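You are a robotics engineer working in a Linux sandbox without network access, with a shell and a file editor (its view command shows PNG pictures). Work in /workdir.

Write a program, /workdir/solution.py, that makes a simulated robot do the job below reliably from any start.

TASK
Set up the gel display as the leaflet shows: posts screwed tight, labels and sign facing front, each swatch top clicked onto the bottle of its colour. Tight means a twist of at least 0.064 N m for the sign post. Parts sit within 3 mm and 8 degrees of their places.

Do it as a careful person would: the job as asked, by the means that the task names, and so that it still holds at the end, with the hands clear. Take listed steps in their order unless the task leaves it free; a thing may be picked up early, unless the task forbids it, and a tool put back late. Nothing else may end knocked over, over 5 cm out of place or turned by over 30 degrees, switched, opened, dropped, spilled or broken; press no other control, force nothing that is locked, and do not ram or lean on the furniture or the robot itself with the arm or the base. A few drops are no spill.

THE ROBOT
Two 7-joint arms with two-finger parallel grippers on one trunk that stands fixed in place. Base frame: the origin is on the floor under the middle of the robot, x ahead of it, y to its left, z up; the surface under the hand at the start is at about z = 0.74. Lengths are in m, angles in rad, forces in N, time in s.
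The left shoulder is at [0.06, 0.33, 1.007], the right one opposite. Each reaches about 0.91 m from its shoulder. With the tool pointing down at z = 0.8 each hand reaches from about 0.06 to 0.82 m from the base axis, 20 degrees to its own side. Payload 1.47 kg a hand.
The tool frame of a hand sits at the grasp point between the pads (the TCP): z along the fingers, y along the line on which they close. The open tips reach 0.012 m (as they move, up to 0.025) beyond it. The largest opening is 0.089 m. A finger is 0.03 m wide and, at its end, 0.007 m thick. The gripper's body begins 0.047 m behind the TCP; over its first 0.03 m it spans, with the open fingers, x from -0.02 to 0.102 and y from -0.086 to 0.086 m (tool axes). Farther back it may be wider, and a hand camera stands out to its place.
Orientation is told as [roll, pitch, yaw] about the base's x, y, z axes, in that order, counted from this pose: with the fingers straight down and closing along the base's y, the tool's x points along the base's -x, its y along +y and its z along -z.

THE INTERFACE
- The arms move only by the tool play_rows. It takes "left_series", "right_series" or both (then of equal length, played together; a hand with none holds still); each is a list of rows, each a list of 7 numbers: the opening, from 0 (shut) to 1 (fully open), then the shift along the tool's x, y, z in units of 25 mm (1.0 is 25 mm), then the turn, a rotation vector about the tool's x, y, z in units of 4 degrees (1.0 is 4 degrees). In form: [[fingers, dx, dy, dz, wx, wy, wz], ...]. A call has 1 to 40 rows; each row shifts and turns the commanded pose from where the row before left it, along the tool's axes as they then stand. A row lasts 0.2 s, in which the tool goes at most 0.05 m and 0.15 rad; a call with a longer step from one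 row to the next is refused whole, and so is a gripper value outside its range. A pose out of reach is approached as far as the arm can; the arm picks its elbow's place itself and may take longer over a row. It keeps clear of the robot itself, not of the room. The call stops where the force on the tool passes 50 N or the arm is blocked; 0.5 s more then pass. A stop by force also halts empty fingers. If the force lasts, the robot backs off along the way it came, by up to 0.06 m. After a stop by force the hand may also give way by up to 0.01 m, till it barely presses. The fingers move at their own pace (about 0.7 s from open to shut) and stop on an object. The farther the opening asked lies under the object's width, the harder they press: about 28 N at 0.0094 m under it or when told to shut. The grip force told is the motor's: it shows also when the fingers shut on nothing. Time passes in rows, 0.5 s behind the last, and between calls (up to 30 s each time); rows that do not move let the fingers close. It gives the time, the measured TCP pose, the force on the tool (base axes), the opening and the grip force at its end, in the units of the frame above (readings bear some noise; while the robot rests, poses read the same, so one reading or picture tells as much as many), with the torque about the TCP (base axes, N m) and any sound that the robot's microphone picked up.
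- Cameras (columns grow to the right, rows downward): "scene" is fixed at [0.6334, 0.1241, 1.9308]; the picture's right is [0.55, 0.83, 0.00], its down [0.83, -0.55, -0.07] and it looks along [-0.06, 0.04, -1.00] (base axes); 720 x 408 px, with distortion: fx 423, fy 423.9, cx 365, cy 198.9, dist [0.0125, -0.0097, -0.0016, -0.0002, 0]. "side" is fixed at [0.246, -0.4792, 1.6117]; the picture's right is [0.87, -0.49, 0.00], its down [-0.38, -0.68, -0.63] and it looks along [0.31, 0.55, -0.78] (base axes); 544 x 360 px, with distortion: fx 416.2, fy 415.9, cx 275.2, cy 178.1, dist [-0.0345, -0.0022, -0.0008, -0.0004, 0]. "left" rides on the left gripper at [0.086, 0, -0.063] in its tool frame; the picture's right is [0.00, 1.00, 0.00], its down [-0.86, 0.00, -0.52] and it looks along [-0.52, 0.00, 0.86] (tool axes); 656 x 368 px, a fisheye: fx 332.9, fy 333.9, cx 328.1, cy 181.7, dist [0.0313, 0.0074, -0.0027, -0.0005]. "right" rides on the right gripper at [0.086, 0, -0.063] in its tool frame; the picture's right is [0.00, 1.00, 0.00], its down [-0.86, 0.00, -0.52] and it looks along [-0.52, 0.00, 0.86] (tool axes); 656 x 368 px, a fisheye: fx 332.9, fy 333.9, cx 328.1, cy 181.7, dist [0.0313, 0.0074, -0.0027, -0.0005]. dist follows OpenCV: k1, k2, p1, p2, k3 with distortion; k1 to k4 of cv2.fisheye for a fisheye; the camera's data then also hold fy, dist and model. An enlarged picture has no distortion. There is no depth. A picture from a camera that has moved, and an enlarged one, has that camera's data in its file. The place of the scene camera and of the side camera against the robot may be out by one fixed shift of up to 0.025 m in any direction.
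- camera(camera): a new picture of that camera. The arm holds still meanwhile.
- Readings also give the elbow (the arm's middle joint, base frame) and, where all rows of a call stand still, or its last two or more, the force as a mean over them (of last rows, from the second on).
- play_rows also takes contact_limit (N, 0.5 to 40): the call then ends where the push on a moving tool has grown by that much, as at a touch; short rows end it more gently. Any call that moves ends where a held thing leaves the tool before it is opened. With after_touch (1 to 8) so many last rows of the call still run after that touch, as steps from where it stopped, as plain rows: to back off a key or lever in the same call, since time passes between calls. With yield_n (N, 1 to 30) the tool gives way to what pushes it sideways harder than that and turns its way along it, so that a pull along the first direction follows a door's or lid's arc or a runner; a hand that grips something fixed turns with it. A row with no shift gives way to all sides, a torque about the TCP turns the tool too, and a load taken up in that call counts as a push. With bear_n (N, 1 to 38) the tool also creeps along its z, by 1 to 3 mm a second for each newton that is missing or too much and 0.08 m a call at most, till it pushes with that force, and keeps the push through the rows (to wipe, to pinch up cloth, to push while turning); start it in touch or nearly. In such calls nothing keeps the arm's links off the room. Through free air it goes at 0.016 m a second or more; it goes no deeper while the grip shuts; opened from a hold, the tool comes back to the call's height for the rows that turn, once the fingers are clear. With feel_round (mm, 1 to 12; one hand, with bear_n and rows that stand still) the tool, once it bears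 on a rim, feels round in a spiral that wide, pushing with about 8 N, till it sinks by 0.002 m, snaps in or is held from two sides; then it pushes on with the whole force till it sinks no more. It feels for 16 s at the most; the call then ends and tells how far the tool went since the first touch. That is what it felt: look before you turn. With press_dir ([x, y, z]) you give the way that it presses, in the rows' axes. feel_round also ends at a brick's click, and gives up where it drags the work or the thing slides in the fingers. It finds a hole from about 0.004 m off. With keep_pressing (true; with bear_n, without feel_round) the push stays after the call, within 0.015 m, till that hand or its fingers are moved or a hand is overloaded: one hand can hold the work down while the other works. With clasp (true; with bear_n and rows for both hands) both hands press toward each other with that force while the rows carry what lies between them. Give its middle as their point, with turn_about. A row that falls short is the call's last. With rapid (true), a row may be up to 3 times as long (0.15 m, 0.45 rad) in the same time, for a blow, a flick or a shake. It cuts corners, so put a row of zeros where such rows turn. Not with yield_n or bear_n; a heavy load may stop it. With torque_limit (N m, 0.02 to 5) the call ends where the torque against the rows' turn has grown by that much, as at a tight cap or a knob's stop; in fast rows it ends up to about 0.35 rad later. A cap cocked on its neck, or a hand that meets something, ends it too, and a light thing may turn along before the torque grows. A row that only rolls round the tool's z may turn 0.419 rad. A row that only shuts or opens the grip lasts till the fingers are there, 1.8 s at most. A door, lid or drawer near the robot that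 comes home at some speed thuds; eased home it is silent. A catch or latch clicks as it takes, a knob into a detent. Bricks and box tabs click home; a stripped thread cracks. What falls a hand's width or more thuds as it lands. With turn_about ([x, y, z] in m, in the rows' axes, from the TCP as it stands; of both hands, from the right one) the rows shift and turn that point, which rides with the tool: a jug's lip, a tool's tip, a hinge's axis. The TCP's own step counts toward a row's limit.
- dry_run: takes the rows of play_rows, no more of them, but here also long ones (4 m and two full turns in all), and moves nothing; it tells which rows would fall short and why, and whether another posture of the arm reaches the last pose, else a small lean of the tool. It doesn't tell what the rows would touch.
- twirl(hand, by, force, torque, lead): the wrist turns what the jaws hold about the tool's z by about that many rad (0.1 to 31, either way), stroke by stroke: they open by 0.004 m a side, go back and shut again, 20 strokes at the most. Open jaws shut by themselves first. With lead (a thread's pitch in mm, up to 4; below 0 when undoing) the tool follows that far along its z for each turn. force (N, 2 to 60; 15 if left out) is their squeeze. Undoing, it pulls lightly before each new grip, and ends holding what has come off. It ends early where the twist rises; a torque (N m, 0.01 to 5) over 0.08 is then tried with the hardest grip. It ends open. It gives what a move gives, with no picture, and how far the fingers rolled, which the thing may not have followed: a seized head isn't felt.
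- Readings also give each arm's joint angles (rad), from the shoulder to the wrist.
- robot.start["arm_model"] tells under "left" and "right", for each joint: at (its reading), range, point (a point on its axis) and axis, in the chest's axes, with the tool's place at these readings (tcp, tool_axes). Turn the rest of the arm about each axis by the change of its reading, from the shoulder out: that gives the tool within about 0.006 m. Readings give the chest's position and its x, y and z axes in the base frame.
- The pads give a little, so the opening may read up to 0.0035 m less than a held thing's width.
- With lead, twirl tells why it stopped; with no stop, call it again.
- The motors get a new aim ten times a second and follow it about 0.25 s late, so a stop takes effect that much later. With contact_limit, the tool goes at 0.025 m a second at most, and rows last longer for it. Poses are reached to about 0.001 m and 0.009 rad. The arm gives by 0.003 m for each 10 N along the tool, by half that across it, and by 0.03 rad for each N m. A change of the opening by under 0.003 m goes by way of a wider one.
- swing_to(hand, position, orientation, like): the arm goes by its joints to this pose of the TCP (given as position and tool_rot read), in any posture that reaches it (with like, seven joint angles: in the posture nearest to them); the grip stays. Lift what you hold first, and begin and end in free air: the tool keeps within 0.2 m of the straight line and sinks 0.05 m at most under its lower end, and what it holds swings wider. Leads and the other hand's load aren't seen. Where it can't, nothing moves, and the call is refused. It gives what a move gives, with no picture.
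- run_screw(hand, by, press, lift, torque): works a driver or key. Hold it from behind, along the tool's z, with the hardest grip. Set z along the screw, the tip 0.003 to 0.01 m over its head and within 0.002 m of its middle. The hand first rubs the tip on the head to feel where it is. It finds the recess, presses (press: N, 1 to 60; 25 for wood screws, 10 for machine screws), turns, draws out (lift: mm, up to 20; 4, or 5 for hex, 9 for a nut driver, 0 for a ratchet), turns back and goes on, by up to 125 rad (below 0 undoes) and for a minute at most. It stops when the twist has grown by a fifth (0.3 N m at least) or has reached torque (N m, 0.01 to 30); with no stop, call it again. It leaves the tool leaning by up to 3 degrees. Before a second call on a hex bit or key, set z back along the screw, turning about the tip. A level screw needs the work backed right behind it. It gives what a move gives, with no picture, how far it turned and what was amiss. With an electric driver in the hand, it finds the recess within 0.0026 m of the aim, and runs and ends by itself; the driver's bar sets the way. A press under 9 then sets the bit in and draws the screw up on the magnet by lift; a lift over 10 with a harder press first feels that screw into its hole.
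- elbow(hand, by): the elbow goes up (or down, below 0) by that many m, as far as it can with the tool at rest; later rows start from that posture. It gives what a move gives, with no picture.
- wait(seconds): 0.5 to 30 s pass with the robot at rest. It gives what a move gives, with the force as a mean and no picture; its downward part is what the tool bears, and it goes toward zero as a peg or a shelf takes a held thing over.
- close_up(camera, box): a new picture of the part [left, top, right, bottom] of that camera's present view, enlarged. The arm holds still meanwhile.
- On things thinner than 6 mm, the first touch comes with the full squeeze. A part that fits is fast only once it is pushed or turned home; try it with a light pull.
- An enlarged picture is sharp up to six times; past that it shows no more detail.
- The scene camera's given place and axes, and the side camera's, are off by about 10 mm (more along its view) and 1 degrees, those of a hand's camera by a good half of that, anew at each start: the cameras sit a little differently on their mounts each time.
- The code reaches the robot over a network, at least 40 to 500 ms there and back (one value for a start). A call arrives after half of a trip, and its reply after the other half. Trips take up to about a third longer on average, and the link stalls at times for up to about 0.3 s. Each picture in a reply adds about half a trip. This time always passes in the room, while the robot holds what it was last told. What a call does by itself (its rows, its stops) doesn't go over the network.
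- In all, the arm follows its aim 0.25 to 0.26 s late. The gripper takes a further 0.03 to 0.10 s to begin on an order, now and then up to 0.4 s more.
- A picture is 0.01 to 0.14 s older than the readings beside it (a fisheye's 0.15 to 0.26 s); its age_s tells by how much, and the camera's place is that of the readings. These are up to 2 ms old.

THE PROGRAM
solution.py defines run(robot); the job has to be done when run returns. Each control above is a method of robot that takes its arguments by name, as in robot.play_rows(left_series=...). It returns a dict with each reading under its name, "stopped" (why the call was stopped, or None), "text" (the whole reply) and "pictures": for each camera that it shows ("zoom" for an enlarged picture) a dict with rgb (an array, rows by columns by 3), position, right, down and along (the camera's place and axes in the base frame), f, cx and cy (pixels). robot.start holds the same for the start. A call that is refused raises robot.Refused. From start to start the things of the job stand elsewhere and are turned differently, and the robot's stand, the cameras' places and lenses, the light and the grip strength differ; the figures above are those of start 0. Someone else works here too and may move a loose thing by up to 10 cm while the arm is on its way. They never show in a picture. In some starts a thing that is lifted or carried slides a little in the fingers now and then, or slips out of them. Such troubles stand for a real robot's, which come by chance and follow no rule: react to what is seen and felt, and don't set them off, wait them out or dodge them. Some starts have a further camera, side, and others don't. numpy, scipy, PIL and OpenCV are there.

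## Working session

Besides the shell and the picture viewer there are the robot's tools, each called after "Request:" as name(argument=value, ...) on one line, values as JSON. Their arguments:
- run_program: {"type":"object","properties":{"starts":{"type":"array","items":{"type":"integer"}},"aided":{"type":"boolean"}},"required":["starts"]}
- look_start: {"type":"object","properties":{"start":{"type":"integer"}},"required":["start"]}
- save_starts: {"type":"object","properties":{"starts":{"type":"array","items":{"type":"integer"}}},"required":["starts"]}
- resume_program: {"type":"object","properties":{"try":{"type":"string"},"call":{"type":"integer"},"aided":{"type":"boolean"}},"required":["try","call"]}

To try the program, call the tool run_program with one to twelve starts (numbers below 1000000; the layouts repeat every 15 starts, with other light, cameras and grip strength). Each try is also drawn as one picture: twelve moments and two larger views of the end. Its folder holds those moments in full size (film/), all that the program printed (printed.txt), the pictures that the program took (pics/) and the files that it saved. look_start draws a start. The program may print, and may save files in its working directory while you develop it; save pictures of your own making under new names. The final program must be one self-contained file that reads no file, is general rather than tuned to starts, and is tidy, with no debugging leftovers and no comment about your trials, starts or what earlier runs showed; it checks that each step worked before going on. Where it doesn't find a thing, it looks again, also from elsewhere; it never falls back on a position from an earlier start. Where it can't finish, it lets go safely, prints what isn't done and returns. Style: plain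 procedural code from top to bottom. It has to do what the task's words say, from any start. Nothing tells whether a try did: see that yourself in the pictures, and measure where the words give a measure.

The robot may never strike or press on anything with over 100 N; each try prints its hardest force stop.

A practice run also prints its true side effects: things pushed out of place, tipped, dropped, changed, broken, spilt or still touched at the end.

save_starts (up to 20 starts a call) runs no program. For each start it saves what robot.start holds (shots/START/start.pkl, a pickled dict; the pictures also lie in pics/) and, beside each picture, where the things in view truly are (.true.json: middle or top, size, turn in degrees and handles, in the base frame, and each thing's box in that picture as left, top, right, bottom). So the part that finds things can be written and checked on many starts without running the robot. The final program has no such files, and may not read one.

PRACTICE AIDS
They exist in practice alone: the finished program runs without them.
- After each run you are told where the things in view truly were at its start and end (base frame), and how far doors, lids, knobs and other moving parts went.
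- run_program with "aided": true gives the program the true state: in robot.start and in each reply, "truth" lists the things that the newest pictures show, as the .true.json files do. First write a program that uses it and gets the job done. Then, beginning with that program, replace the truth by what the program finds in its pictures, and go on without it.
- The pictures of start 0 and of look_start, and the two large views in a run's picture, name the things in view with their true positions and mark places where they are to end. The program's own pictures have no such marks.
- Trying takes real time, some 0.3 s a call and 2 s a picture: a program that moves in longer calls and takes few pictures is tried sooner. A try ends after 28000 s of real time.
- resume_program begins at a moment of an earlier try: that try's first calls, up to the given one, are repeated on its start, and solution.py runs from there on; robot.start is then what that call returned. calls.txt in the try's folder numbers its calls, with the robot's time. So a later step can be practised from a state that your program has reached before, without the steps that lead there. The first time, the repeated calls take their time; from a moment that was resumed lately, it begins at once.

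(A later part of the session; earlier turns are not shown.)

```bash
cd /workdir; cat s2_vision.py; cat s3_motion.py
```

```text
# ---------------------------------------------------------------- measuring in pictures


def camera_pose(picture):
    U, _, V = np.linalg.svd(np.c_[picture['right'], picture['down'], picture['along']])
    T = pose(picture['position'])
    T[:3, :3] = U @ V
    return T


def pixels(view, points):
    """Where points, given in the camera's frame, lie in an enlarged picture."""
    return points[..., :2] / np.maximum(points[..., 2:], 0.005) * view['f'] + view['centre']


def project(view, points):
    return pixels(view, apply(inv(view['pose']), points))


def inside(view, uv, margin=2):
    size = np.array(view['rgb'].shape[1::-1])
    return ((uv > margin) & (uv < size - 1 - margin)).all(-1)


def sample(image, uv):
    flat = uv.reshape(-1, 2).astype(np.float32)
    grid = np.resize(flat, (-(-len(flat) // 512), 512, 2))
    values = cv2.remap(image, grid, None, cv2.INTER_LINEAR, borderMode=cv2.BORDER_REPLICATE)
    return values.reshape(-1, *image.shape[2:])[:len(flat)].reshape(*uv.shape[:-1], *image.shape[2:])


def hidden(eye, points, solids, grow=0.0):
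    """Which points lie behind or in one of the solids."""
    out = np.zeros(len(points), bool)
    rays = points - eye
    ways = unit(rays)
    for body in solids:
        middle = body['middle'] - eye
        near = middle @ middle - (ways @ middle) ** 2 < (body['radius'] + max(grow, 0)) ** 2
        if near.any():
            height = body['planes'][:, :3] @ eye + body['planes'][:, 3] - grow
            rate = rays[near] @ body['planes'][:, :3].T + 1e-12
            enter = np.where(rate < 0, -height / rate, 0).max(1)
            leave = np.where(rate > 0, -height / rate, 1).min(1)
            out[near] |= np.maximum(enter, 0) < np.minimum(leave, 1)
    return out


def edges(shape, view, T, screens):
    """Points along the visible edges of a shape whose pose in the camera's frame is T.

    Gives the points in the shape's frame, the outward normals in the picture and the paints.
    """
    loops = []
    for body in shape['solids']:
        corners = body['corners']
        if apply(T, corners)[:, 2].min() > 0.005:
            order = cv2.convexHull(pixels(view, apply(T, corners)).astype(np.float32), returnPoints=False)
            loops.append((corners[order[:, 0]], body['paint']))
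    for flat in shape['marks']:
        seen = apply(T, flat['outline'])
        if unit(seen.mean(0)) @ T[:3, :3] @ flat['normal'] < -0.15 and seen[:, 2].min() > 0.005:
            loops.append((flat['outline'], 'white' if flat['paint'] == 'cream' else flat['paint']))
    points, normals, paints = [np.zeros((0, 3))], [np.zeros((0, 2))], []
    for loop, paint in loops:
        loop = np.vstack([loop, loop[:1]])
        uv = pixels(view, apply(T, loop))
        side = np.diff(uv, axis=0)
        way = np.r_[0, np.cumsum(norm(side))]
        at = np.linspace(0, way[-1], int(np.clip(way[-1] / 5, 8, 400)), endpoint=False) + 0.5
        sense = np.sign((uv[:-1, 0] * side[:, 1] - uv[:-1, 1] * side[:, 0]).sum())
        along = side[np.searchsorted(way, at).clip(1, len(side)) - 1]
        points.append(np.stack([np.interp(at, way, c) for c in loop.T], 1))
        normals.append(unit(along[:, ::-1] + 1e-9) * [sense, -sense])
        paints += [paint] * len(at)
    points, normals, paints = np.vstack(points), np.vstack(normals), np.array(paints)
    seen = apply(T, points)
    keep = inside(view, pixels(view, seen), 4)
    keep &= ~hidden(inv(T)[:3, 3], points, shape['solids'], -0.3 * MM)
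    keep &= ~hidden(view['pose'][:3, 3], apply(view['pose'], seen), screens, 0.3 * MM)
    return points[keep], normals[keep], paints[keep]


def edge_strengths(view, uv, normals, paints, step):
    """For each edge point, how strong an edge lies at each of 33 steps along its normal."""
    image = cv2.GaussianBlur(view['rgb'], (0, 0), max(0.7, 0.6 * step))
    across = np.arange(-17, 18)[None, :, None] * step * normals[:, None]
    along = normals[:, None, ::-1] * [1, -1]
    colour = np.mean([sample(image, uv[:, None] + across + k * along) for k in (-1.7, 0, 1.7)], 0)
    drop = colour[:, :-2] - colour[:, 2:]
    chroma = colour.max(2) - colour.min(2)
    light = colour.min(2)
    strength = np.select([(paints == paint)[:, None] for paint in ('brass', 'white', 'black')],
                         [chroma[:, :-2] - chroma[:, 2:], light[:, :-2] - light[:, 2:], -drop.min(2)], norm(drop) / 1.7)
    return np.maximum(strength, 0) / (colour[:, 1:-1].max(2) + 0.08) / min(step, 1.5)


def align(shape, views, place, spread, reach, screens=()):
    """Finds the numbers p that lay a shape's edges on those of the pictures.

    place(p, view) is the shape's pose in that view's camera frame, spread is how far each
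    number may lie from zero, and reach is how far the edges are looked for at first.
    Gives p and the share of the visible edges that were found.
    """
    spread = np.array(spread, float)
    p, steps, share = np.zeros(len(spread)), np.arange(-16, 17), 0.0
    for width in list(np.geomspace(reach, 0.8 * MM, 2 + int(np.log2(reach / MM)))) + [0.8 * MM]:
        slopes, strengths = [], []
        for view in views:
            T = place(p, view)
            points, normals, paints = edges(shape, view, T, list(screens) + view['screens'])
            if len(points) < 12:
                continue
            uv = pixels(view, apply(T, points))
            step = max(0.4, width * view['f'] / np.median(apply(T, points)[:, 2]) / 12)
            moves = [pixels(view, apply(place(p + d, view), points)) - uv for d in np.eye(len(p)) * 1e-5]
            slopes.append(np.stack([(move * normals).sum(1) for move in moves], 1) / 1e-5 / step)
            strengths.append(edge_strengths(view, uv, normals, paints, step))
        if not slopes:
            return p, 0.0
        slope, strength = np.vstack(slopes), np.vstack(strengths) ** 2
        change = np.zeros(len(p))
        for blur in np.geomspace(8, 2.5, 10):
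            weight = strength * np.exp(-0.5 * ((steps - (slope @ change)[:, None]) / blur) ** 2)
            total = weight.sum(1) + 1e-12
            trust = total / (total + 0.02) / blur ** 2
            stiffness = slope.T @ (slope * trust[:, None]) + np.diag(spread ** -2)
            change = np.linalg.solve(stiffness, slope.T @ (trust * (weight @ steps) / total) - p / spread ** 2)
        p = p + change
        close = np.abs(steps - (slope @ change)[:, None]) < 5
        share = np.mean((strength * close).max(1) > np.maximum(0.04 ** 2, 0.3 * strength.max(1)))
    return p, share


def refine(kind, views, T, spread, reach, screens=()):
    """Refines a part's pose. The spread is that of its shifts and turns along its own axes."""
    free = np.flatnonzero(spread)
    middle = pose(SHAPES[kind]['solids'][0]['middle'])

    def moved(p):
        return T @ middle @ pose(*np.bincount(free, p, 6).reshape(2, 3)) @ inv(middle)

    p, share = align(SHAPES[kind], views, lambda p, view: inv(view['pose']) @ moved(p),
                     np.array(spread)[free], reach, screens)
    return moved(p), share


def chart(views, centre, half, cell):
    """What one camera's pictures show, redrawn as if it looked straight down; a pixel is a cell at the centre's height."""
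    eye = views[0]['pose'][:3, 3]
    count = int(half / cell)
    steps = np.arange(-count, count + 1) * cell
    points = centre + np.stack([*np.meshgrid(steps, -steps), np.zeros((len(steps), len(steps)))], -1)
    rgb, known = np.zeros(points.shape, np.float32), np.zeros(points.shape[:2], bool)
    for view in views:
        uv = project(view, points)
        seen = inside(view, uv)
        blur = 0.35 * cell * view['f'] / norm(centre - eye)
        rgb[seen] = sample(cv2.GaussianBlur(view['rgb'], (0, 0), blur), uv)[seen]
        known |= seen
    return dict(views[0], rgb=rgb, f=(eye - centre)[2] / cell, pose=pose(eye, (np.pi, 0, 0)),
                centre=count + (eye - centre)[:2] * (1, -1) / cell), known & rgb.any(2)


def fill(image, view, points, value):
    """Paints the outline of some points into an image that belongs to a view."""
    if apply(inv(view['pose']), points)[:, 2].min() > 0.005:
        outline = cv2.convexHull(np.round(16 * project(view, points)).clip(-1e6, 1e6).astype(np.int32))
        cv2.fillConvexPoly(image, outline, value, shift=4)


def painted(rgb, paint):
    """Which pixels have this paint, in a picture balanced on the table's grey."""
    hsv = cv2.cvtColor(rgb.astype(np.float32), cv2.COLOR_RGB2HSV)
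    hsv[..., 0] = (hsv[..., 0] + 60) % 360 - 60
    low, high = np.array(PAINTS[paint]).T
    return ((hsv >= low) & (hsv <= high)).all(-1)


def match(views, kind, colour, poses, reach, screens=()):
    """Out of these poses, each shifted by up to reach, the one that best covers the part's paints.

    Gives that pose, the area that it explains less that which it doesn't, and the share of this in the whole.
    """
    shape = SHAPES[kind]
    body = shape['solids'][0]
    cell = 3 * MM if body['radius'] > 0.1 else MM
    centre = apply(poses[0], body['middle'])
    flat, known = chart(views, centre, reach + 2.5 * body['radius'] + 0.04, cell)
    covered = np.zeros(known.shape, np.uint8)
    for screen in list(screens) + flat['screens']:
        fill(covered, flat, screen['corners'], 1)
    known &= cv2.dilate(covered, np.ones((3, 3))) == 0
    paints = list(dict.fromkeys(piece['paint'] for piece in shape['solids'] + shape['marks']))
    masks = [np.zeros(known.shape, np.float32) if paint not in (*PAINTS, 'own') else
             np.float32(known * (2.0 * painted(flat['rgb'] / flat['grey'], colour if paint == 'own' else paint) - 1))
             for paint in paints]
    foreign = masks[paints.index('own') if 'own' in paints else 0] > 0
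    span, best = int(reach / cell), (None, -np.inf, -1.0)
    for T in poses:
        drawn = np.zeros(known.shape, np.uint8)
        for piece in shape['solids']:
            fill(drawn, flat, apply(T, piece['corners']), 1 + paints.index(piece['paint']))
        for piece in shape['marks']:
            if (flat['pose'][:3, 3] - apply(T, piece['outline'][0])) @ T[:3, :3] @ piece['normal'] > 0:
                fill(drawn, flat, apply(T, piece['outline']), 1 + paints.index(piece['paint']))
        inner = drawn[span:-span, span:-span]
        border = cv2.dilate(np.uint8(inner > 0), np.ones((7, 7)))
        x, y, w, h = cv2.boundingRect(border)
        if not w:
            continue
        inner, border = inner[y:y + h, x:x + w], border[y:y + h, x:x + w] & (inner[y:y + h, x:x + w] == 0)
        window = np.s_[y:y + h + 2 * span, x:x + w + 2 * span]
        score = -cv2.matchTemplate(np.float32(foreign[window]), np.float32(border), cv2.TM_CCORR)
        for k, mask in enumerate(masks):
            score += cv2.matchTemplate(mask[window], np.float32(inner == k + 1), cv2.TM_CCORR)
        _, area, _, (u, v) = cv2.minMaxLoc(score)
        if area * cell ** 2 > best[1]:
            best = shifted(T, np.array([u - span, span - v, 0]) * cell), area * cell ** 2, area / np.count_nonzero(inner)
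    return best

# ---------------------------------------------------------------- the robot

HANDS = ('left', 'right')
SIDE = {'left': 1, 'right': -1}
SHOULDER = {hand: np.array([0.06, 0.33 * SIDE[hand], 1.007]) for hand in HANDS}
DOWN = np.diag([-1.0, 1.0, -1.0])
MOUNT = pose((0.086, 0, -0.063), (0, -0.542, 0)) @ pose(turn=(0, 0, np.pi / 2))
FULL_OPENING = 0.0885
FULL_STRETCH = 0.632
FULL_ROLL = 2.7

ARMS = {}     # hand: its pose, opening, camera error and load
PARTS = {}    # name: pose of each thing that stands somewhere


class Setback(Exception):
    """A step did not go as it should."""


def kind_of(name):
    return name.split()[-1]


@functools.cache
def gripper(width):
    """The solids of a hand in its tool frame, for an opening in whole mm; the first two are its camera."""
    half = width / 2
    tip = np.interp(width, (22, 44, 66, 89), (25, 23, 19, 12))
    apex_y, apex_z = np.interp(width, (0, 22, 89), (52, 62, 86)), np.interp(width, (0, 22, 89), (-40, -45, -70))
    solids = [block(None, (72, 111), (-15, 15), (-102, -56)), block(None, (30, 95), (-15, 15), (-135, -95)),
              solid(None, oblong(25, 52, -45), oblong(38, 52, -152)), rod(None, 46, -300, -152),
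              block(None, (-58, -25), (-20, 20), (-122, -78))]
    for s in (-1, 1):
        link = ((half, tip - 43), (half + 18, tip - 38), (apex_y, apex_z), (apex_y - 5, apex_z - 15), (30, -100))
        solids += [block(None, (-15.5, 15.5), (s * half, s * (half + 7)), (tip - 43, tip)),
                   block(None, (-9, 9), (s * half, s * (half + 14)), (tip - 55, tip - 10)),
                   solid(None, np.array([(x, s * y, z) for x in (-9, 9) for y, z in link]) * MM)]
    return solids


def hand_solids(T, width, load=None):
    solids = placed(gripper(int(round(width / MM))), T)
    return solids + placed(SHAPES[kind_of(load['name'])]['solids'], T @ load['pose']) if load else solids


def solids_of(name):
    return placed(SHAPES[kind_of(name)]['solids'], PARTS[name])


def box_of(name, T=None):
    """The corners of the box round a thing, where it is or at another pose."""
    corners = np.vstack([body['corners'] for body in SHAPES[kind_of(name)]['solids']])
    return apply(PARTS[name] if T is None else T, list(itertools.product(*zip(corners.min(0), corners.max(0)))))


def surroundings(*but):
    """The solids of all that stands on the table, but for the named things."""
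    return [body for name in PARTS if name not in but for body in solids_of(name)]


def obstacles(hand, *but):
    other = ARMS[other_hand(hand)]
    return surroundings(*but) + hand_solids(other['pose'], other['width'], other['load'])


def other_hand(hand):
    return HANDS[hand == 'left']


def lowest(solids):
    return min(body['corners'][:, 2].min() for body in solids)


def outward(hand, position, axis):
    """The way across the tool's axis that leads from the shoulder, and how far the arm is stretched."""
    wrist = position - 0.247 * axis - SHOULDER[hand]
    across = wrist - (wrist @ axis) * axis
    return unit(across), np.hypot(norm(across) - 0.076, wrist @ axis)


def roll_of(hand, T):
    """The last joint's angle, as the turn of the tool's x away from the outward way."""
    way = outward(hand, T[:3, 3], T[:3, 2])[0]
    return np.arctan2(-way @ T[:3, 1], way @ T[:3, 0])


def tool_pose(hand, position, axis, roll):
    axis = unit(np.array(axis, float))
    way = outward(hand, np.array(position, float), axis)[0]
    T = pose(position)
    T[:3, :3] = np.c_[way, np.cross(axis, way), axis]
    return T @ pose(turn=(0, 0, roll))


def reachable(hand, T):
    wrist = T[:3, 3] - 0.247 * T[:3, 2]
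    return (outward(hand, T[:3, 3], T[:3, 2])[1] < FULL_STRETCH and abs(roll_of(hand, T)) < FULL_ROLL
            and wrist[0] > 0.18 and norm((wrist - SHOULDER[hand])[:2]) > 0.24 and abs(wrist[1]) < 0.72)


def note(reply):
    for hand in HANDS:
        T = pose(reply[hand + '_position'])
        T[:3, :3] = Rotation.from_euler('xyz', reply[hand + '_tool_rot']).as_matrix() @ DOWN
        ARMS[hand].update(pose=T @ ARMS[hand]['drift'], width=reply[hand + '_width'], joints=reply[hand + '_joint angles'])
    return reply


def rows_between(A, B, step, turn=0.13):
    """Rows of play_rows, without the opening, that lead straight from one pose to another."""
    spin, shift = turn_of(inv(A) @ B), B[:3, 3] - A[:3, 3]
    count = max(1, int(np.ceil(max(norm(shift) / step, norm(spin) / turn))))
    return [np.r_[shift @ (A @ pose(turn=spin * k / count))[:3, :3] / 0.025, spin / np.radians(4)] / count
            for k in range(count)]


def still(count):
    return [np.zeros(6)] * count


def play(robot, hand, rows, **options):
    rows = [[ARMS[hand]['opening'], *map(float, row)] for row in rows]
    for first in range(0, len(rows), 40):
        reply = note(robot.play_rows(**{hand + '_series': rows[first:first + 40]}, **options))
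        if reply['stopped']:
            break
    return reply


def move(robot, hand, rows):
    """Plays rows through free air."""
    reply = play(robot, hand, rows + still(2))
    if reply['stopped']:
        raise Setback(f"the {hand} hand was stopped: {reply['stopped']}")
    return reply


def line(robot, hand, goal, step=0.015):
    return move(robot, hand, rows_between(ARMS[hand]['pose'], goal, step, 0.07))


def open_to(robot, hand, width):
    ARMS[hand]['opening'] = float(min(1.0, width / FULL_OPENING))
    return play(robot, hand, still(3))


def leg(hand, A, B):
    """Poses from A to B that stay within reach and don't wind up the last joint."""
    ends = [np.r_[T[:3, 3], T[:3, 2], roll_of(hand, T)] for T in (A, B)]
    change = ends[1] - ends[0]
    sweep = abs(change[6]) + norm(change[3:6]) + 3 * norm(change[:2])
    poses = []
    for k in np.linspace(0, 1, 2 + int(max(norm(change[:3]) / 0.03, sweep / 0.13))):
        position, axis, roll = np.split(ends[0] + k * change, (3, 6))
        while outward(hand, position, unit(axis))[1] > FULL_STRETCH + 0.003:
            position = position + 0.003 * unit((SHOULDER[hand] - position) * (1, 1, 0))
        poses.append(tool_pose(hand, position, axis, roll[0]))
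    return poses


def route(hand, goal):
    """The lowest way up, across and down to the goal on which hand and load keep clear."""
    arm = ARMS[hand]
    start, around = arm['pose'], obstacles(hand)

    def clear(poses, margin, floor):
        for T in poses:
            solids = hand_solids(T, arm['width'], arm['load'])
            if lowest(solids) < floor or gap(solids, around, margin) < margin:
                return False
        return True

    slack = min(2 * MM, gap(hand_solids(start, arm['width'], arm['load']), around) - MM)
    floor = TABLE_Z + (0.085 if norm((goal - start)[:2, 3]) > 0.03 else 0.01)
    for height in np.arange(max(start[2, 3], goal[2, 3]), 1.25, 0.02):
        up, down = (shifted(T, UP * (height - T[2, 3])) for T in (start, goal))
        rise, cross, sink = leg(hand, start, up), leg(hand, up, down), leg(hand, down, goal)
        if clear(cross, 0.015, floor) and clear(rise[1:], slack, TABLE_Z) and clear(sink[:-1], 2 * MM, TABLE_Z):
            return rise, cross, sink
    raise Setback(f'no free way for the {hand} hand')


def posture_for(hand, T):
    """Joint angles near those that reach a pose with the elbow up and the wrist unwound."""
    way = T[:3, 3] - 0.247 * T[:3, 2] - SHOULDER[hand]
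    return np.array([-SIDE[hand] * np.arctan2(way[1], way[0]), -0.4, 0, 2.1, 0, 1.4, -SIDE[hand] * roll_of(hand, T)])


def astray(hand):
    """How far the elbow has wandered sideways, told by the last joint."""
    return abs(ARMS[hand]['joints'][6] - posture_for(hand, ARMS[hand]['pose'])[6])


def travel(robot, hand, goal):
    """Takes the hand to a pose in free air, over whatever stands between."""
    if astray(hand) > 0.35:
        note(robot.elbow(hand=hand, by=0.3))
    rows, here = [], ARMS[hand]['pose']
    for poses, step in zip(route(hand, goal), (0.02, 0.04, 0.02)):
        for T in poses:
            if norm(T - here).max() > 1e-6:
                rows += rows_between(here, T, 0.012 if apart(T, goal)[0] < 0.02 else step, 0.145)
                here = T
        rows += still(1 if rows else 0)
    move(robot, hand, rows)
    shift, turn = apart(ARMS[hand]['pose'], goal)
    if shift > 0.012 or turn > 0.08:
        raise Setback(f'the {hand} hand did not get to its place')


def swing(robot, hand, goal):
    """Takes the empty hand to a pose by its joints."""
    angles = Rotation.from_matrix(goal[:3, :3] @ DOWN).as_euler('xyz')
    note(robot.swing_to(hand=hand, position=goal[:3, 3].tolist(), orientation=angles.tolist(),
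                        like=posture_for(hand, goal).tolist()))


def rest_pose(hand):
    return tool_pose(hand, (0.23, 0.56 * SIDE[hand], 1.02), -UP, 0.0)


def rest(robot, hand):
    """Takes the hand out of the way of the work and of the scene camera."""
    if apart(ARMS[hand]['pose'], rest_pose(hand))[0] > 0.02:
        travel(robot, hand, rest_pose(hand))
        if abs(ARMS[hand]['joints'][2]) > 0.8:
            swing(robot, hand, rest_pose(hand))


# ---------------------------------------------------------------- taking pictures


def raw_pixels(lens, points):
    """Where points, given in a camera's frame, lie in its plain picture."""
    K = np.array([[lens['f'], 0, lens['cx']], [0, lens.get('fy', lens['f']), lens['cy']], [0, 0, 1.0]])
    points = np.maximum(points, (-9, -9, 0.005))[:, None]
    model = cv2.fisheye if lens.get('model') == 'fisheye' else cv2
    return model.projectPoints(points, np.zeros(3), np.zeros(3), K, np.array(lens.get('dist', np.zeros(5)), float))[0][:, 0]


def close_up(robot, camera, box):
    picture = robot.close_up(camera=camera, box=[int(v) for v in box])['pictures']['zoom']
    return {'rgb': picture['rgb'].astype(np.float32) / 255, 'f': picture['f'], 'screens': [],
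            'centre': np.array([picture['cx'], picture['cy']]), 'given': camera_pose(picture)}


def look(robot, hand, points, border=0.01):
    """An enlarged picture of these points by a hand's camera, from where the hand is."""
    arm, lens = ARMS[hand], robot.start['pictures'][hand]
    seen = apply(inv(arm['pose'] @ MOUNT @ arm['error']), points)
    uv, size = raw_pixels(lens, seen), np.array(lens['rgb'].shape[1::-1])
    half = np.maximum(np.ptp(uv, axis=0) / 2 + border * lens['f'] / norm(seen).min(), 55)
    half = np.minimum(half, (0.36 * size[0], size[1] / 2))
    middle = np.clip((uv.min(0) + uv.max(0)) / 2, half, size - half)
    view = close_up(robot, hand, np.r_[middle - half, middle + half])
    tool = view['given'] @ inv(MOUNT)
    arm.update(pose=tool, drift=arm['drift'] @ inv(arm['pose']) @ tool)
    view['pose'] = view['given'] @ arm['error']
    other = ARMS[other_hand(hand)]
    view['screens'] = hand_solids(arm['pose'], arm['width'])[2:] + hand_solids(other['pose'], other['width'])
    view['grey'] = arm['grey']
    return view


def viewpoint(hand, points, distance, slant, bearing=None, roll=None, but=()):
    """A tool pose from which the hand's camera sees the points.

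    It wants the camera at this distance and slant from the upright, and where given at this
    bearing from the points and with this roll of the last joint, and settles for the nearest.
    """
    arm, target = ARMS[hand], (points.min(0) + points.max(0)) / 2
    away = unit((target - SHOULDER[hand]) * (1, 1, 0))
    rolls = np.linspace(-2.6, 2.6, 21)
    options = list(itertools.product((0, 0.25, 0.5, 0.75), rolls))
    turns = np.array([tool_pose(hand, target, np.sin(tilt) * away - np.cos(tilt) * UP, r) for tilt, r in options])
    tilts, rolled = np.array(options).T
    own_cost = 2 * tilts + (0.12 * abs(rolled - roll_of(hand, arm['pose'])) if roll is None else 1.5 * abs(rolled - roll))
    candidates = []
    for b, more, far in itertools.product(np.arange(24) * np.pi / 12, (0, 0.25), (1, 1.4)):
        b += bearing or 0
        ray = np.array([np.sin(slant + more) * np.cos(b), np.sin(slant + more) * np.sin(b), np.cos(slant + more)])
        eye = target + far * distance * ray
        seen = -ray @ (turns @ MOUNT)[:, :3, :3]
        cost = own_cost + 2 * np.arccos(seen[:, 2]) + 3 * more + 2 * (far - 1)
        cost += 0 if bearing is None else 2 * abs(wrap(b - bearing))
        fits = (abs(seen[:, 0]) < 0.7 * seen[:, 2]) & (abs(seen[:, 1]) < 0.4 * seen[:, 2])
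        candidates += [(cost[k], k, eye) for k in np.flatnonzero(fits)]
    around, screens, best = obstacles(hand), surroundings(*but), (0, None)
    for _, k, eye in sorted(candidates, key=lambda c: c[0]):
        T = shifted(turns[k], eye - (turns[k] @ MOUNT)[:3, 3])
        if not reachable(hand, T):
            continue
        solids = hand_solids(T, arm['width'])
        if lowest(solids) < TABLE_Z + 0.04 or gap(solids, around) < 0.02:
            continue
        seen = apply(inv(T @ MOUNT), points)
        framed = (abs(seen[:, :2]) < seen[:, 2:] * (1.1, 0.56)).all(1)
        share = np.mean(framed & ~hidden(eye, points, solids[2:] + screens))
        if share > 0.85:
            return T
        if share > best[0] + 0.05:
            best = (share, T)
    if best[1] is None:
        raise Setback(f'no place to look from for the {hand} hand')
    return best[1]
```

```bash
cd /workdir; cat s4_find.py
```

```text
# ---------------------------------------------------------------- finding the parts

BACK_ROW = ('red', 'orange', 'yellow', 'green')
FRONT_ROW = ('teal', 'blue', 'purple', 'pink')
POSTS = ('first post', 'second post')
STEPS = (*POSTS, 'riser', *(f'{colour} {kind}' for row in (BACK_ROW, FRONT_ROW) for kind in ('bottle', 'top')
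                            for colour in row), 'sign')
THINGS = ('leaflet', 'plinth', 'riser', 'holder', 'sign', *POSTS,
          *(f'{colour} {kind}' for kind in ('bottle', 'top') for colour in BACK_ROW + FRONT_ROW))
TABLE_MIDDLE = np.array([0.66, 0.08, TABLE_Z])
LOOKOUTS = ((0.42, 0.12), (0.42, 0.45), (0.75, 0.45), (0.72, 0.12), (0.75, -0.25), (0.42, -0.25))

# The share of its edges that a part shows at the least where it is truly found.
SURE = {'plinth': 0.65, 'riser': 0.75, 'sign': 0.7, 'post': 0.65, 'bottle': 0.6, 'top': 0.65}

SCENE = {'error': np.eye(4), 'tied': False}    # what takes the scene camera's given pose to its true one
FITTED = []                                    # the parts that are in their places
TIGHT = []                                     # the posts that are screwed tight


def colour_of(name):
    paint = SHAPES[kind_of(name)]['solids'][0]['paint']
    return name.split()[0] if kind_of(name) in ('bottle', 'top') else paint


def table_grey(view):
    """The colour of the table in a picture that shows much of it."""
    rgb = chart([view], TABLE_MIDDLE, 0.4, 0.01)
    rgb = rgb[0]['rgb'][rgb[1]]
    return np.median(rgb[np.ptp(rgb, axis=1) < 0.2 * rgb.max(1)], 0)


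def support(position, but):
    """The height of what lies under a place."""
    heights = [TABLE_Z]
    for name in {'holder', 'plinth', 'riser'}.intersection(PARTS) - {but}:
        body = solids_of(name)[0]
        top = body['corners'][:, 2].max()
        if (body['planes'] @ (*position[:2], top - 2 * MM, 1)).max() < 0:
            heights.append(top)
    return max(heights)


def postures(name, position):
    """The poses in which a thing may stand at a place."""
    kind = kind_of(name)
    yaws = {'leaflet': range(-111, -68, 3), 'bottle': range(-135, -45, 15), 'top': (0, 90), 'post': (0,),
            'sign': range(0, 360, 4)}.get(kind, range(0, 180, 4))
    z = TABLE_Z if kind in ('leaflet', 'holder', 'plinth') else support(position, name)
    middle = SHAPES[kind]['solids'][0]['middle'] * (1, 1, 0)
    return [standing(*position[:2], np.radians(yaw), z) @ pose(-middle) for yaw in yaws]


def lookalikes(name):
    """The solids of the known things that could be taken for this one, or hide it."""
    alike = [other for other in PARTS if other != name and
             (other in ('leaflet', 'sign') or colour_of(other) == colour_of(name))]
    return [body for other in alike for body in solids_of(other)]


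def sightings(views, name):
    """The places on the table that show most of a thing's paint."""
    cell, radius = 3 * MM, SHAPES[kind_of(name)]['solids'][0]['radius']
    flat, known = chart(views, TABLE_MIDDLE + 0.02 * UP, 0.66, cell)
    table = np.uint8(known & painted(flat['rgb'] / flat['grey'], 'grey'))
    _, regions, sizes, _ = cv2.connectedComponentsWithStats(cv2.morphologyEx(table, cv2.MORPH_OPEN, np.ones((7, 7))))
    table = np.pad(np.uint8(regions == np.argmax(np.r_[0, sizes[1:, cv2.CC_STAT_AREA]])), 40)
    table = cv2.morphologyEx(table, cv2.MORPH_CLOSE, np.ones((61, 61)))[40:-40, 40:-40]
    amount = np.float32(known & table & painted(flat['rgb'] / flat['grey'], colour_of(name)))
    for screen in lookalikes(name) + flat['screens']:
        fill(amount, flat, screen['corners'], 0)
    amount = cv2.GaussianBlur(amount, (0, 0), min(radius / 2.5, 0.04) / cell)
    v, u = np.indices(amount.shape) - len(amount) // 2
    places = TABLE_MIDDLE + np.stack([u, -v, 0 * u], -1) * cell
    amount[(places[..., 0] < 0.2) | (places[..., 0] > 1.1) | (places[..., 1] < -0.52)] = 0
    found = []
    while len(found) < 4 and amount.max() > 0.01:
        found.append(places[np.unravel_index(amount.argmax(), amount.shape)])
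        amount[norm(places - found[-1]) < max(radius, 0.03)] = 0
    return found


def search(views, name):
    """Looks for a thing all over the table. Gives its pose, or None."""
    kind, body = kind_of(name), SHAPES[kind_of(name)]['solids'][0]
    best = (None, 0)
    for place in sightings(views, name):
        for reach in (max(0.6 * body['radius'], 0.03), 0.025):
            T, area, share = match(views, kind, colour_of(name), postures(name, place), reach, lookalikes(name))
            place = apply(T, body['middle'])
        if body['radius'] > 0.1:
            fits = [refine(kind, views, T @ pose(turn=(0, 0, turn)), (0.01, 0.01, 0, 0, 0, 0.05), 0.015, surroundings(name))
                    for turn in ((0, np.pi) if kind == 'plinth' else (0,))]
            T, share = max(fits, key=lambda fit: fit[1])
            area *= share ** 3
        if area > best[1] and share > (0.5 if body['radius'] > 0.1 else 0.1):
            best = T, area
    return best[0]


def overview(robot):
    """The scene camera's picture of the table, with both hands out of the way."""
    for hand in HANDS:
        rest(robot, hand)
    size = np.array(robot.start['pictures']['scene']['rgb'].shape[1::-1])
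    tiles = [close_up(robot, 'scene', np.r_[size * corner, size * corner + size * 0.53])
             for corner in itertools.product((0, 0.47), repeat=2)]
    view = chart([dict(tile, pose=tile['given']) for tile in tiles], TABLE_MIDDLE, 0.72, 1.3 * MM)[0]
    view.update(given=view['pose'], pose=SCENE['error'] @ view['pose'])
    view['grey'] = table_grey(view)
    return view


def find_all(view, names):
    for name in names:
        PARTS.pop(name, None)
    for name in names:
        T = search([view], name)
        if T is not None:
            PARTS[name] = T


def tie_scene(view, seen_at):
    """Corrects the scene camera's place, so that the plinth which it saw lies where the hands found it."""
    middle = pose(PARTS['plinth'][:3, 3])
    rough = PARTS['plinth'] @ inv(seen_at) @ view['pose'] @ inv(view['given'])

    def error(p):
        return middle @ pose(p[:3], p[3:]) @ inv(middle) @ rough

    p, _ = align(SHAPES['plinth'], [view], lambda p, _: inv(error(p) @ view['given']) @ PARTS['plinth'],
                 (0.01, 0.01, 0.02, 0.005, 0.005, 0.01), 0.008, surroundings('plinth'))
    SCENE['error'] = error(p)
    view['pose'] = SCENE['error'] @ view['given']


def relocate(name, T):
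    """Notes a thing's new pose; what is fitted to the plinth goes with it."""
    if name == 'plinth':
        for fitted in FITTED:
            PARTS[fitted] = T @ inv(PARTS['plinth']) @ PARTS[fitted]
    PARTS[name] = T


def nearer_hand(robot, position):
    """Chooses the hand for a place, and takes the other out of its way."""
    hand = HANDS[int(position[1] < 0)]
    rest(robot, other_hand(hand))
    return hand


def look_at(robot, hand, name, distance, slant, border=0.01, **wishes):
    travel(robot, hand, viewpoint(hand, box_of(name), distance, slant, but=[name], **wishes))
    return look(robot, hand, box_of(name), border)


def calibrate(robot, hand):
    """Finds how the hand's camera sits on its mount, and the plinth's pose, from five sides."""
    rest(robot, other_hand(hand))
    views = [look_at(robot, hand, 'plinth', distance, slant, 0.02, roll=roll) for roll, distance, slant in
             ((-2.2, 0.25, 0.55), (-1.1, 0.32, 0.85), (0, 0.25, 0.3), (1.1, 0.22, 0.85), (2.2, 0.3, 0.55))]
    p, share = align(SHAPES['plinth'], views,
                     lambda p, view: inv(view['pose'] @ pose(p[:3], p[3:6])) @ PARTS['plinth'] @ standing(*p[6:], 0),
                     (0.006, 0.006, 0.012, 0.012, 0.012, 0.012, 0.02, 0.02, 0.1), 0.02, surroundings('plinth'))
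    if share < 0.6:
        raise Setback(f'the {hand} camera could not be set on the plinth')
    ARMS[hand]['error'] = ARMS[hand]['error'] @ pose(p[:3], p[3:6])
    ARMS[hand]['grey'] = np.median([table_grey(view) for view in views], 0)
    relocate('plinth', PARTS['plinth'] @ standing(*p[6:], 0))


def sight_plinth(robot, hand):
    """Measures the plinth anew after it was touched."""
    view = look_at(robot, hand, 'plinth', 0.3, 0.5, 0.02)
    T, share = refine('plinth', [view], PARTS['plinth'], (5 * MM, 5 * MM, 0, 0, 0, 0.03), 0.01, surroundings('plinth'))
    if share < SURE['plinth']:
        raise Setback('the plinth has moved')
    relocate('plinth', T)


def seek(robot, names, last_seen):
    """Looks with the hands for what the scene camera didn't find: where it was last, then all over the table."""
    spots = [last_seen[name][:3, 3] for name in names if name in last_seen and name not in PARTS]
    for spot in spots + [np.array((x, y, TABLE_Z)) for x, y in LOOKOUTS]:
        missing = [name for name in names if name not in PARTS]
        if not missing:
            return
        hand = nearer_hand(robot, spot)
        square = oblong(130, 130, 0) + (*spot[:2], TABLE_Z)
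        travel(robot, hand, viewpoint(hand, square, 0.4, 0.35, but=PARTS))
        view = look(robot, hand, square, 0.15)
        find_all(dict(view, grey=table_grey(view)), missing)


def get_bearings(robot):
    """Finds all things, and brings the three cameras to agree."""
    scene = overview(robot)
    find_all(scene, ('leaflet', 'plinth'))
    seek(robot, ['plinth'], {})
    if 'plinth' not in PARTS:
        raise Setback('the plinth was not seen')
    seen_at = PARTS['plinth']
    view = look_at(robot, 'left', 'plinth', 0.36, 0.4, 0.06)
    find_all(dict(view, grey=table_grey(view)), ['plinth'])
    if 'plinth' not in PARTS:
        raise Setback('the plinth was not seen from near by')
    tie_scene(scene, seen_at)
    find_all(scene, THINGS)
    seen_at = PARTS['plinth']
    for hand in HANDS:
        calibrate(robot, hand)
    tie_scene(scene, seen_at)
    find_all(scene, [name for name in THINGS if name != 'plinth'])
    SCENE['tied'] = True
    seek(robot, STEPS, {})


def survey(robot):
    """Finds anew the plinth and all that is not yet fitted to it."""
    scene, last_seen = overview(robot), dict(PARTS)
    T, share = refine('plinth', [scene], PARTS['plinth'], (0.01, 0.01, 0, 0, 0, 0.1), 0.03, surroundings('plinth'))
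    if share < SURE['plinth']:
        T = search([scene], 'plinth')
    if T is None:
        raise Setback('the plinth was not seen')
    if apart(T, PARTS['plinth'])[0] > 3 * MM or apart(T, PARTS['plinth'])[1] > 0.02:
        relocate('plinth', T)
    loose = [name for name in STEPS if name not in FITTED]
    find_all(scene, loose)
    seek(robot, loose, last_seen)


def label_side(views, T, screens):
    """A bottle's pose turned so that its front is the face on which writing shows, or None."""
    patch = np.array([[(x, -15.4, z) for x in np.linspace(-8.5, 8.5, 35)] for z in np.linspace(15, 30, 31)]) * MM
    best = (0.05, None)
    for view, quarter in itertools.product(views, range(4)):
        turned, eye = T @ pose(turn=(0, 0, quarter * np.pi / 2)), view['pose'][:3, 3]
        points = apply(turned, patch)
        facing = unit(points.mean((0, 1)) - eye) @ turned[:3, 1]
        if facing > 0.25 and hidden(eye, points.reshape(-1, 3), screens + view['screens']).mean() < 0.2:
            rgb = sample(cv2.GaussianBlur(view['rgb'], (0, 0), 1), project(view, points)) / view['grey']
            light = rgb.mean(2)
            writing = np.mean(abs(light - cv2.GaussianBlur(light, (0, 0), 3))) / light.mean()
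            if writing > best[0] and np.mean(np.ptp(rgb, axis=2) < 0.25 * rgb.max(2)) > 0.7:
                best = (writing, turned)
    return best[1]


def nail_side(views, T, screens):
    """A top's pose turned so that its nail fits the pictures, or None where that is in doubt."""
    fits = [refine('top', views, T @ pose(turn=(0, 0, turn)), (MM, MM, 0, 0, 0, 0.3), 2 * MM, screens)
            for turn in np.arange(10) * np.pi / 5]
    best, share = max(fits, key=lambda fit: fit[1])
    rival = max(other for turned, other in fits if apart(turned, best)[1] > 0.3)
    return best if len(views) > 1 and share > rival + 0.06 else None


def inspect(robot, hand, name):
    """Measures a loose part from near by, from as many sides as it takes."""
    kind, screens = kind_of(name), surroundings(name)
    distance, slant = {'bottle': (0.17, 0.7), 'top': (0.16, 0.85), 'post': (0.26, 0.9)}.get(kind, (0.27, 0.7))
    front = yaw_of(PARTS[name]) - np.pi / 2 if kind in ('bottle', 'sign') else -2.2 * SIDE[hand]
    views = []
    for turn in (0, np.pi / 2, np.pi, -np.pi / 2):
        views.append(look_at(robot, hand, name, distance, slant, 0.01 if views else 0.025, bearing=front + turn * SIDE[hand]))
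        T = PARTS[name]
        if len(views) == 1:
            poses = [T @ pose(turn=(0, 0, yaw)) for yaw in (np.arange(6) * np.pi / 12 if kind == 'bottle' else (0,))]
            T = match(views, kind, colour_of(name), poses, 0.025, lookalikes(name))[0]
        spin = {'bottle': 0.2, 'riser': 0.03, 'sign': 0.03}.get(kind, 0)
        away = unit((T - views[0]['pose'])[:3, 3] * (1, 1, 0))
        T, share = max((refine(kind, views, shifted(T, k * away), (3 * MM, 3 * MM, 0, 0, 0, spin), 4 * MM, screens)
                        for k in ((0, -7 * MM, 7 * MM) if kind == 'post' else (0,))), key=lambda fit: fit[1])
        if share < (0.4 if kind == 'top' else SURE[kind]):
            raise Setback(f'the {name} is not where it was seen')
        PARTS[name] = T
        if kind in ('bottle', 'top'):
            T = (label_side if kind == 'bottle' else nail_side)(views, T, screens)
        if T is not None:
            PARTS[name] = refine(kind, views, T, (MM, MM, 0, 0, 0, spin), 1.5 * MM, screens)[0]
            return
    raise Setback(f'the front of the {name} was not made out')
```

```bash
cd /workdir; sed -n 1,300p s5_job.py
```

```text
# ---------------------------------------------------------------- choosing grips

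FINGER_TIP = 0.025
FINGER_HALF = 0.0155


def grip(width, spare, low, spin, tilt, skew=0.0, shift=9 * MM):
    """A way to hold a part: the tool's pose in the part's frame, with the openings before and after.

    The pads reach down to the height low. The tool is spun about the part's upright axis, tilted
    about the line on which it closes, and skewed across it; a skewed part comes round to the pads.
    """
    corner = -np.clip(tilt / 0.4, -1, 1) * shift
    pinch = standing(0, 0, spin, low + (FINGER_HALF - abs(corner)) * np.sin(abs(tilt))) @ pose(turn=(0, np.pi, 0))
    tool = pose(turn=(0, tilt, 0)) @ pose((-corner, 0, -FINGER_TIP))
    middle = pose((0, 0, -0.012))
    return {'pose': pinch @ middle @ pose(turn=(skew, 0, 0)) @ inv(middle) @ tool, 'held': inv(pinch @ tool),
            'width': width, 'opening': width + spare, 'tilt': abs(tilt), 'cost': abs(tilt) + 1.5 * abs(skew)}


@functools.cache
def grips(kind):
    tilts, spins, halves = np.radians([0, 10, -10, 20, -20, 30, -30, 40, -40, 50, -50]), np.arange(24) * np.pi / 12, (0, np.pi)
    if kind == 'sign':
        return [grip(0.014, 0.025 + 0.06 * abs(skew), 0.028, spin, tilt, skew)
                for spin, tilt, skew in itertools.product(halves, tilts[:5], np.radians(np.arange(-40, 41, 5)))]
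    if kind == 'riser':
        by_sides = [grip(0.048, 0.018 + 0.05 * abs(skew), 0.012, spin, tilt, skew, 0)
                    for spin, tilt, skew in itertools.product(halves, tilts, np.radians([0, 8, -8]))]
        return by_sides + [grip(0.031, 0.013, 0.0355, spin + np.pi / 2, side * tilt, shift=FINGER_HALF - 3 * MM)
                           for spin, side, tilt in itertools.product(halves, (1, -1), np.radians(np.arange(30, 61, 5)))]
    width, low = {'bottle': (0.018, 0.045), 'top': (0.024, 0.0035), 'post': (0.014, 0.108)}[kind]
    return [grip(width, 0.016, low, spin, tilt) for spin, tilt in itertools.product(spins, tilts)]


def standoff(name, T):
    """The pose, back along the tool, at which the fingers are just clear of a part that they would hold at T."""
    corners = apply(inv(T), box_of(name, np.eye(4)))
    return T @ pose((0, 0, min(corners[:, 2].min() - FINGER_TIP, -0.02) - 0.008)) if kind_of(name) in ('bottle', 'top', 'post') \
        else T @ pose((0, 0, -0.05))


def room(hand, name, way, T, around):
    """How much room the open hand has round a part at the pose T; below zero where it can't take it there."""
    tool, back = T @ way['pose'], T @ standoff(name, way['pose'])
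    if tool[2, 2] > -0.3 or not all(reachable(hand, P) for P in (tool, back, shifted(tool, 0.025 * UP))):
        return -1.0
    least = 0.012
    for P in (tool, shifted(tool, (back - tool)[:3, 3] / 2), back):
        solids = hand_solids(P, way['opening'])
        least = min(gap(solids, around, least), least if lowest(solids) > TABLE_Z + 2 * MM else -1.0)
        if least < 0:
            break
    return least


def usable(hand, name, ways, T, *but):
    """Those of the grips that fit round a part at the pose T, each with a cost, the cheapest first."""
    around = [body for body in obstacles(hand, name, *but) if norm(body['middle'] - T[:3, 3]) < body['radius'] + 0.35]
    found = []
    for way in ways:
        clear = room(hand, name, way, T, around)
        if clear > 3 * MM:
            roll = abs(roll_of(hand, T @ way['pose']))
            blind = hidden((T @ way['pose'] @ MOUNT)[:3, 3], (box_of(name, T) + T[:3, 3]) / 2 + 0.01 * UP, around, 2 * MM).mean()
            found.append((way['cost'] + 50 * (0.012 - clear) + max(0, roll - 2.2) + 0.02 * roll + 0.3 * blind, way))
    return sorted(found, key=lambda pair: pair[0])


def settled(way):
    """A grip as it is once the part has come round to the pads."""
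    return dict(way, pose=inv(way['held']))


def free_places(hand, name, keep_clear=()):
    """Poses on the open table where a part can wait, those handy for this hand first."""
    around = surroundings(name) + list(keep_clear)
    spots = sorted(itertools.product(np.arange(0.34, 0.66, 0.03), np.arange(-0.38, 0.48, 0.03)),
                   key=lambda spot: norm(np.subtract(spot, (0.42, 0.28 * SIDE[hand]))))
    for x, y in spots:
        for yaw in np.arange(12) * np.pi / 6:
            T = standing(x, y, yaw)
            solids = placed(SHAPES[kind_of(name)]['solids'], T)
            corners = box_of(name, T)
            if corners[:, 0].min() > 0.3 and -0.42 < corners[:, 1].min() and corners[:, 1].max() < 0.53 \
                    and gap(solids, around, 0.045) >= 0.045:
                yield T


def plan(hand, name, goals, keep_clear=()):
    """A grip that takes a part to one of its goals or, failing that, to a place from which another grip does.

    Gives the grip, the pose to which it takes the part, and whether that is a goal.
    """
    kind = kind_of(name)
    steepest = {'post': 0.8, 'sign': 0.4}.get(kind, 0.2)
    here = usable(hand, name, grips(kind), PARTS[name])
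    direct = [(cost + more, way, goal) for cost, way in [pair for pair in here if pair[1]['tilt'] < steepest][:40]
              for goal in goals for more, _ in usable(hand, name, [settled(way)], goal)]
    if direct:
        return *min(direct, key=lambda option: option[0])[1:], True
    upright = [way for way in grips(kind) if way['cost'] == 0]
    last = [way for goal in goals[:2] for _, way in usable(hand, name, upright, goal)[:8]]
    for T in itertools.islice(free_places(hand, name, keep_clear), 200 if here and (last or not goals) else 0):
        if not goals or usable(hand, name, last, T):
            for _, way in here[:12]:
                if usable(hand, name, [settled(way)], T):
                    return way, T, False
    raise Setback(f'no grip was found for the {name}')


# ---------------------------------------------------------------- picking and placing


def close_on(robot, hand, name, way):
    """Comes up to a part, looks once more, and shuts the fingers on it."""
    kind, arm = kind_of(name), ARMS[hand]
    back = standoff(name, way['pose'])
    open_to(robot, hand, way['opening'])
    travel(robot, hand, PARTS[name] @ back)
    view = look(robot, hand, near(box_of(name), arm['pose'][:3, 3]))
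    spin = 0.01 if kind in ('riser', 'sign', 'plinth') else 0
    T, share = refine(kind, [view], PARTS[name], (1.5 * MM, 1.5 * MM, 0, 0, 0, spin), 3 * MM, surroundings(name))
    if share < SURE[kind] or apart(T, PARTS[name])[0] > 5 * MM:
        raise Setback(f'the {name} has moved')
    relocate(name, T)
    rows = rows_between(arm['pose'], T @ back, 0.005) + rows_between(T @ back, T @ way['pose'], 0.005)
    if play(robot, hand, rows + still(2), contact_limit=5)['stopped']:
        line(robot, hand, T @ back)
        raise Setback(f'the fingers met something at the {name}')
    open_to(robot, hand, 0)


def near(points, centre, reach=0.09):
    """The points, each drawn in to within reach of the centre."""
    return centre + (points - centre) * np.minimum(1, reach / norm((points - centre)[:, :2]))[:, None] ** (1, 1, 0)


def pick_up(robot, hand, name, way):
    arm = ARMS[hand]
    close_on(robot, hand, name, way)
    short = (inv(arm['pose']) @ PARTS.pop(name) @ way['pose'])[:3, 3]
    arm['load'] = {'name': name, 'pose': shifted(way['held'], short * (1, 0, 1)), 'way': settled(way)}
    line(robot, hand, shifted(arm['pose'], 0.025 * UP), 0.005)
    open_to(robot, hand, 0)
    check_hold(hand)
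    if kind_of(name) in ('riser', 'sign'):
        measure_load(robot, hand, [hand])


def check_hold(hand):
    arm = ARMS[hand]
    if abs(arm['width'] - arm['load']['way']['width']) > 5 * MM:
        raise Setback(f"the {arm['load']['name']} is not rightly in the {hand} hand")


def carried(hand):
    """The pose of what a hand holds."""
    return ARMS[hand]['pose'] @ ARMS[hand]['load']['pose']


def tool_for(hand, T):
    """The tool's pose that brings what it holds to the pose T."""
    return T @ inv(ARMS[hand]['load']['pose'])


def fit_load(robot, hand, eyes, border=0.01):
    """Finds how a part lies in the hand, by these hands' cameras. Gives that pose, its share of edges and the pictures."""
    arm, load = ARMS[hand], ARMS[hand]['load']
    kind, box = kind_of(load['name']), box_of(load['name'], carried(hand))
    views = [look(robot, eye, near(box, arm['pose'][:3, 3]) if eye == hand else box, border) for eye in eyes]
    pads, down = pose((0, 0, 0.015)), unit(-UP @ arm['pose'][:3, :3] * (1, 0, 1))
    spread = (3 * MM, 0.3 * MM, 2 * MM if len(eyes) > 1 or kind == 'riser' else 1e-6, 0.004, 0.03)
    best = (None, 0.0)
    for slid, swung in itertools.product((0, 0.01, 0.02), (0, 0.12, -0.12, 0.25, -0.25)):
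        def held(p):
            shift = (slid + p[0]) * down + (0, p[1], 0) + p[2] * np.cross((0, 1, 0), down)
            return pads @ pose(shift, (p[3], swung + p[4], 0)) @ inv(pads) @ load['pose']

        p, share = align(SHAPES[kind], views, lambda p, view: inv(view['pose']) @ arm['pose'] @ held(p),
                         spread, 6 * MM, surroundings())
        if best[0] is None or share > best[1] + 0.05:
            best = held(p), share
        if share > 0.83:
            break
    return *best, views


def measure_load(robot, hand, eyes, border=0.01):
    """Checks that the part is still held, and notes where it has slid to. Gives the pictures."""
    load = ARMS[hand]['load']
    check_hold(hand)
    held, share, views = fit_load(robot, hand, eyes, border)
    if share < SURE[kind_of(load['name'])]:
        raise Setback(f"the {load['name']} has slid in the {hand} hand")
    shift, turn = apart(held, load['pose'])
    if len(eyes) > 1 or shift > 2.2 * MM or turn > 0.08:
        load['pose'] = held
    return views


def lower(robot, hand, goal, force=3.0):
    """Brings the load over its goal and down till it touches."""
    above = shifted(goal, UP * (carried(hand) - goal)[2, 3])
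    line(robot, hand, tool_for(hand, above))
    rows = rows_between(ARMS[hand]['pose'], tool_for(hand, shifted(goal, -4 * MM * UP)), 2 * MM)
    reply = play(robot, hand, rows + still(1), contact_limit=force)
    check_hold(hand)
    return reply


def press(robot, hand, force, **options):
    """Pushes the load straight down."""
    way = (-UP @ ARMS[hand]['pose'][:3, :3]).tolist()
    return play(robot, hand, still(6), bear_n=force, press_dir=way, **options)


def raise_load(robot, hand, by):
    """Lifts the load gently. Tells whether it came free."""
    rows = rows_between(ARMS[hand]['pose'], shifted(ARMS[hand]['pose'], by * UP), 3 * MM)
    return not play(robot, hand, rows + still(2), contact_limit=6)['stopped']


def let_go(robot, hand):
    """Opens the fingers and draws them back."""
    arm, load = ARMS[hand], ARMS[hand]['load']
    PARTS[load['name']] = carried(hand)
    arm['load'] = None
    open_to(robot, hand, load['way']['opening'])
    line(robot, hand, PARTS[load['name']] @ standoff(load['name'], inv(load['pose'])), 0.008)


def set_down(robot, hand, T, height=0.015):
    """Stands the load on the table, feeling its way down from this height."""
    load = ARMS[hand]['load']
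    travel(robot, hand, tool_for(hand, shifted(T, height * UP)))
    try:
        measure_load(robot, hand, [hand])
    except Setback:
        check_hold(hand)
    lower(robot, hand, T, 2.0)
    let_go(robot, hand)
    PARTS[load['name']] = standing(*PARTS[load['name']][:2, 3], yaw_of(T))


def move_aside(robot, name, keep_clear):
    hand = nearer_hand(robot, PARTS[name][:3, 3])
    inspect(robot, hand, name)
    way, place, _ = plan(hand, name, [], keep_clear)
    pick_up(robot, hand, name, way)
    set_down(robot, hand, place)


# ---------------------------------------------------------------- bringing the plinth within reach

PLINTH_GYRATION = 0.085


def flat_points(points):
    points = np.asarray(points)
    return points[..., 0] + 1j * points[..., 1]


def strain(middle, way):
    """By how much a plinth lies out of the upright reach of either hand, or too near; places are complex numbers."""
    ends = middle[..., None] + way[..., None] * flat_points([*STUDS, (-93, FRONT_Y), (93, FRONT_Y)]) * MM
    corners = middle[..., None] + way[..., None] * flat_points(oblong(140, 76, 0))
    far = np.max([abs(ends - flat_points(SHOULDER[hand])).max(-1) for hand in HANDS], 0)
    return np.maximum(far - 0.665, 0.285 - corners.real.min(-1))


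def plan_pull():
    """A peg and a path along which to pull it, with the plinth's poses on the way and the small parts in it."""
    P = PARTS['plinth']
    options = list(itertools.product(flat_points(PEGS) * MM, np.arange(0.33, 0.62, 0.015), np.arange(-0.15, 0.16, 0.015),
                                     (-0.6, -0.3, 0, 0.3, 0.6)))
    peg, x, y, bend = np.array(options).T
    way = np.full(len(peg), np.exp(1j * yaw_of(P)))
    start = flat_points(P[:3, 3]) + way * peg
    k = np.linspace(0, 1, 25)[:, None]
    path = start + (x + 1j * y - start) * (k + 1j * bend * k * (1 - k))
    ways = [way]
    for step in np.diff(path, axis=0):
        ways.append(ways[-1] * np.exp(1j * (np.conj(ways[-1] * peg) * step).imag / (PLINTH_GYRATION ** 2 + abs(peg) ** 2)))
    ways = np.array(ways)
    middles = path - ways * peg
    cost = abs(np.diff(path, axis=0)).sum(0) + 20 * np.maximum(0, strain(middles[-1], ways[-1]) + 0.015)
    in_way = {}
    for name in PARTS.keys() - {'plinth'}:
        corners = flat_points(box_of(name)[::2][[0, 1, 3, 2, 0]])
        small = kind_of(name) in ('bottle', 'top')
        outline = corners[:4].mean(keepdims=True) if small else np.linspace(corners[:-1], corners[1:], 9).ravel()
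        local = (outline[:, None, None] - middles) / ways
        clear = np.hypot(np.maximum(abs(local.real) - 0.14, 0), np.maximum(abs(local.imag) - 0.076, 0)).min(0)
        touches = (clear < np.minimum(clear[0] - 3 * MM, 0.04 if small else 0.02)).any(0)
        if small:
            in_way[name] = touches | (clear[-1] < 0.03)
        cost = cost + (0.15 * in_way[name] if small else 10 * touches)
```

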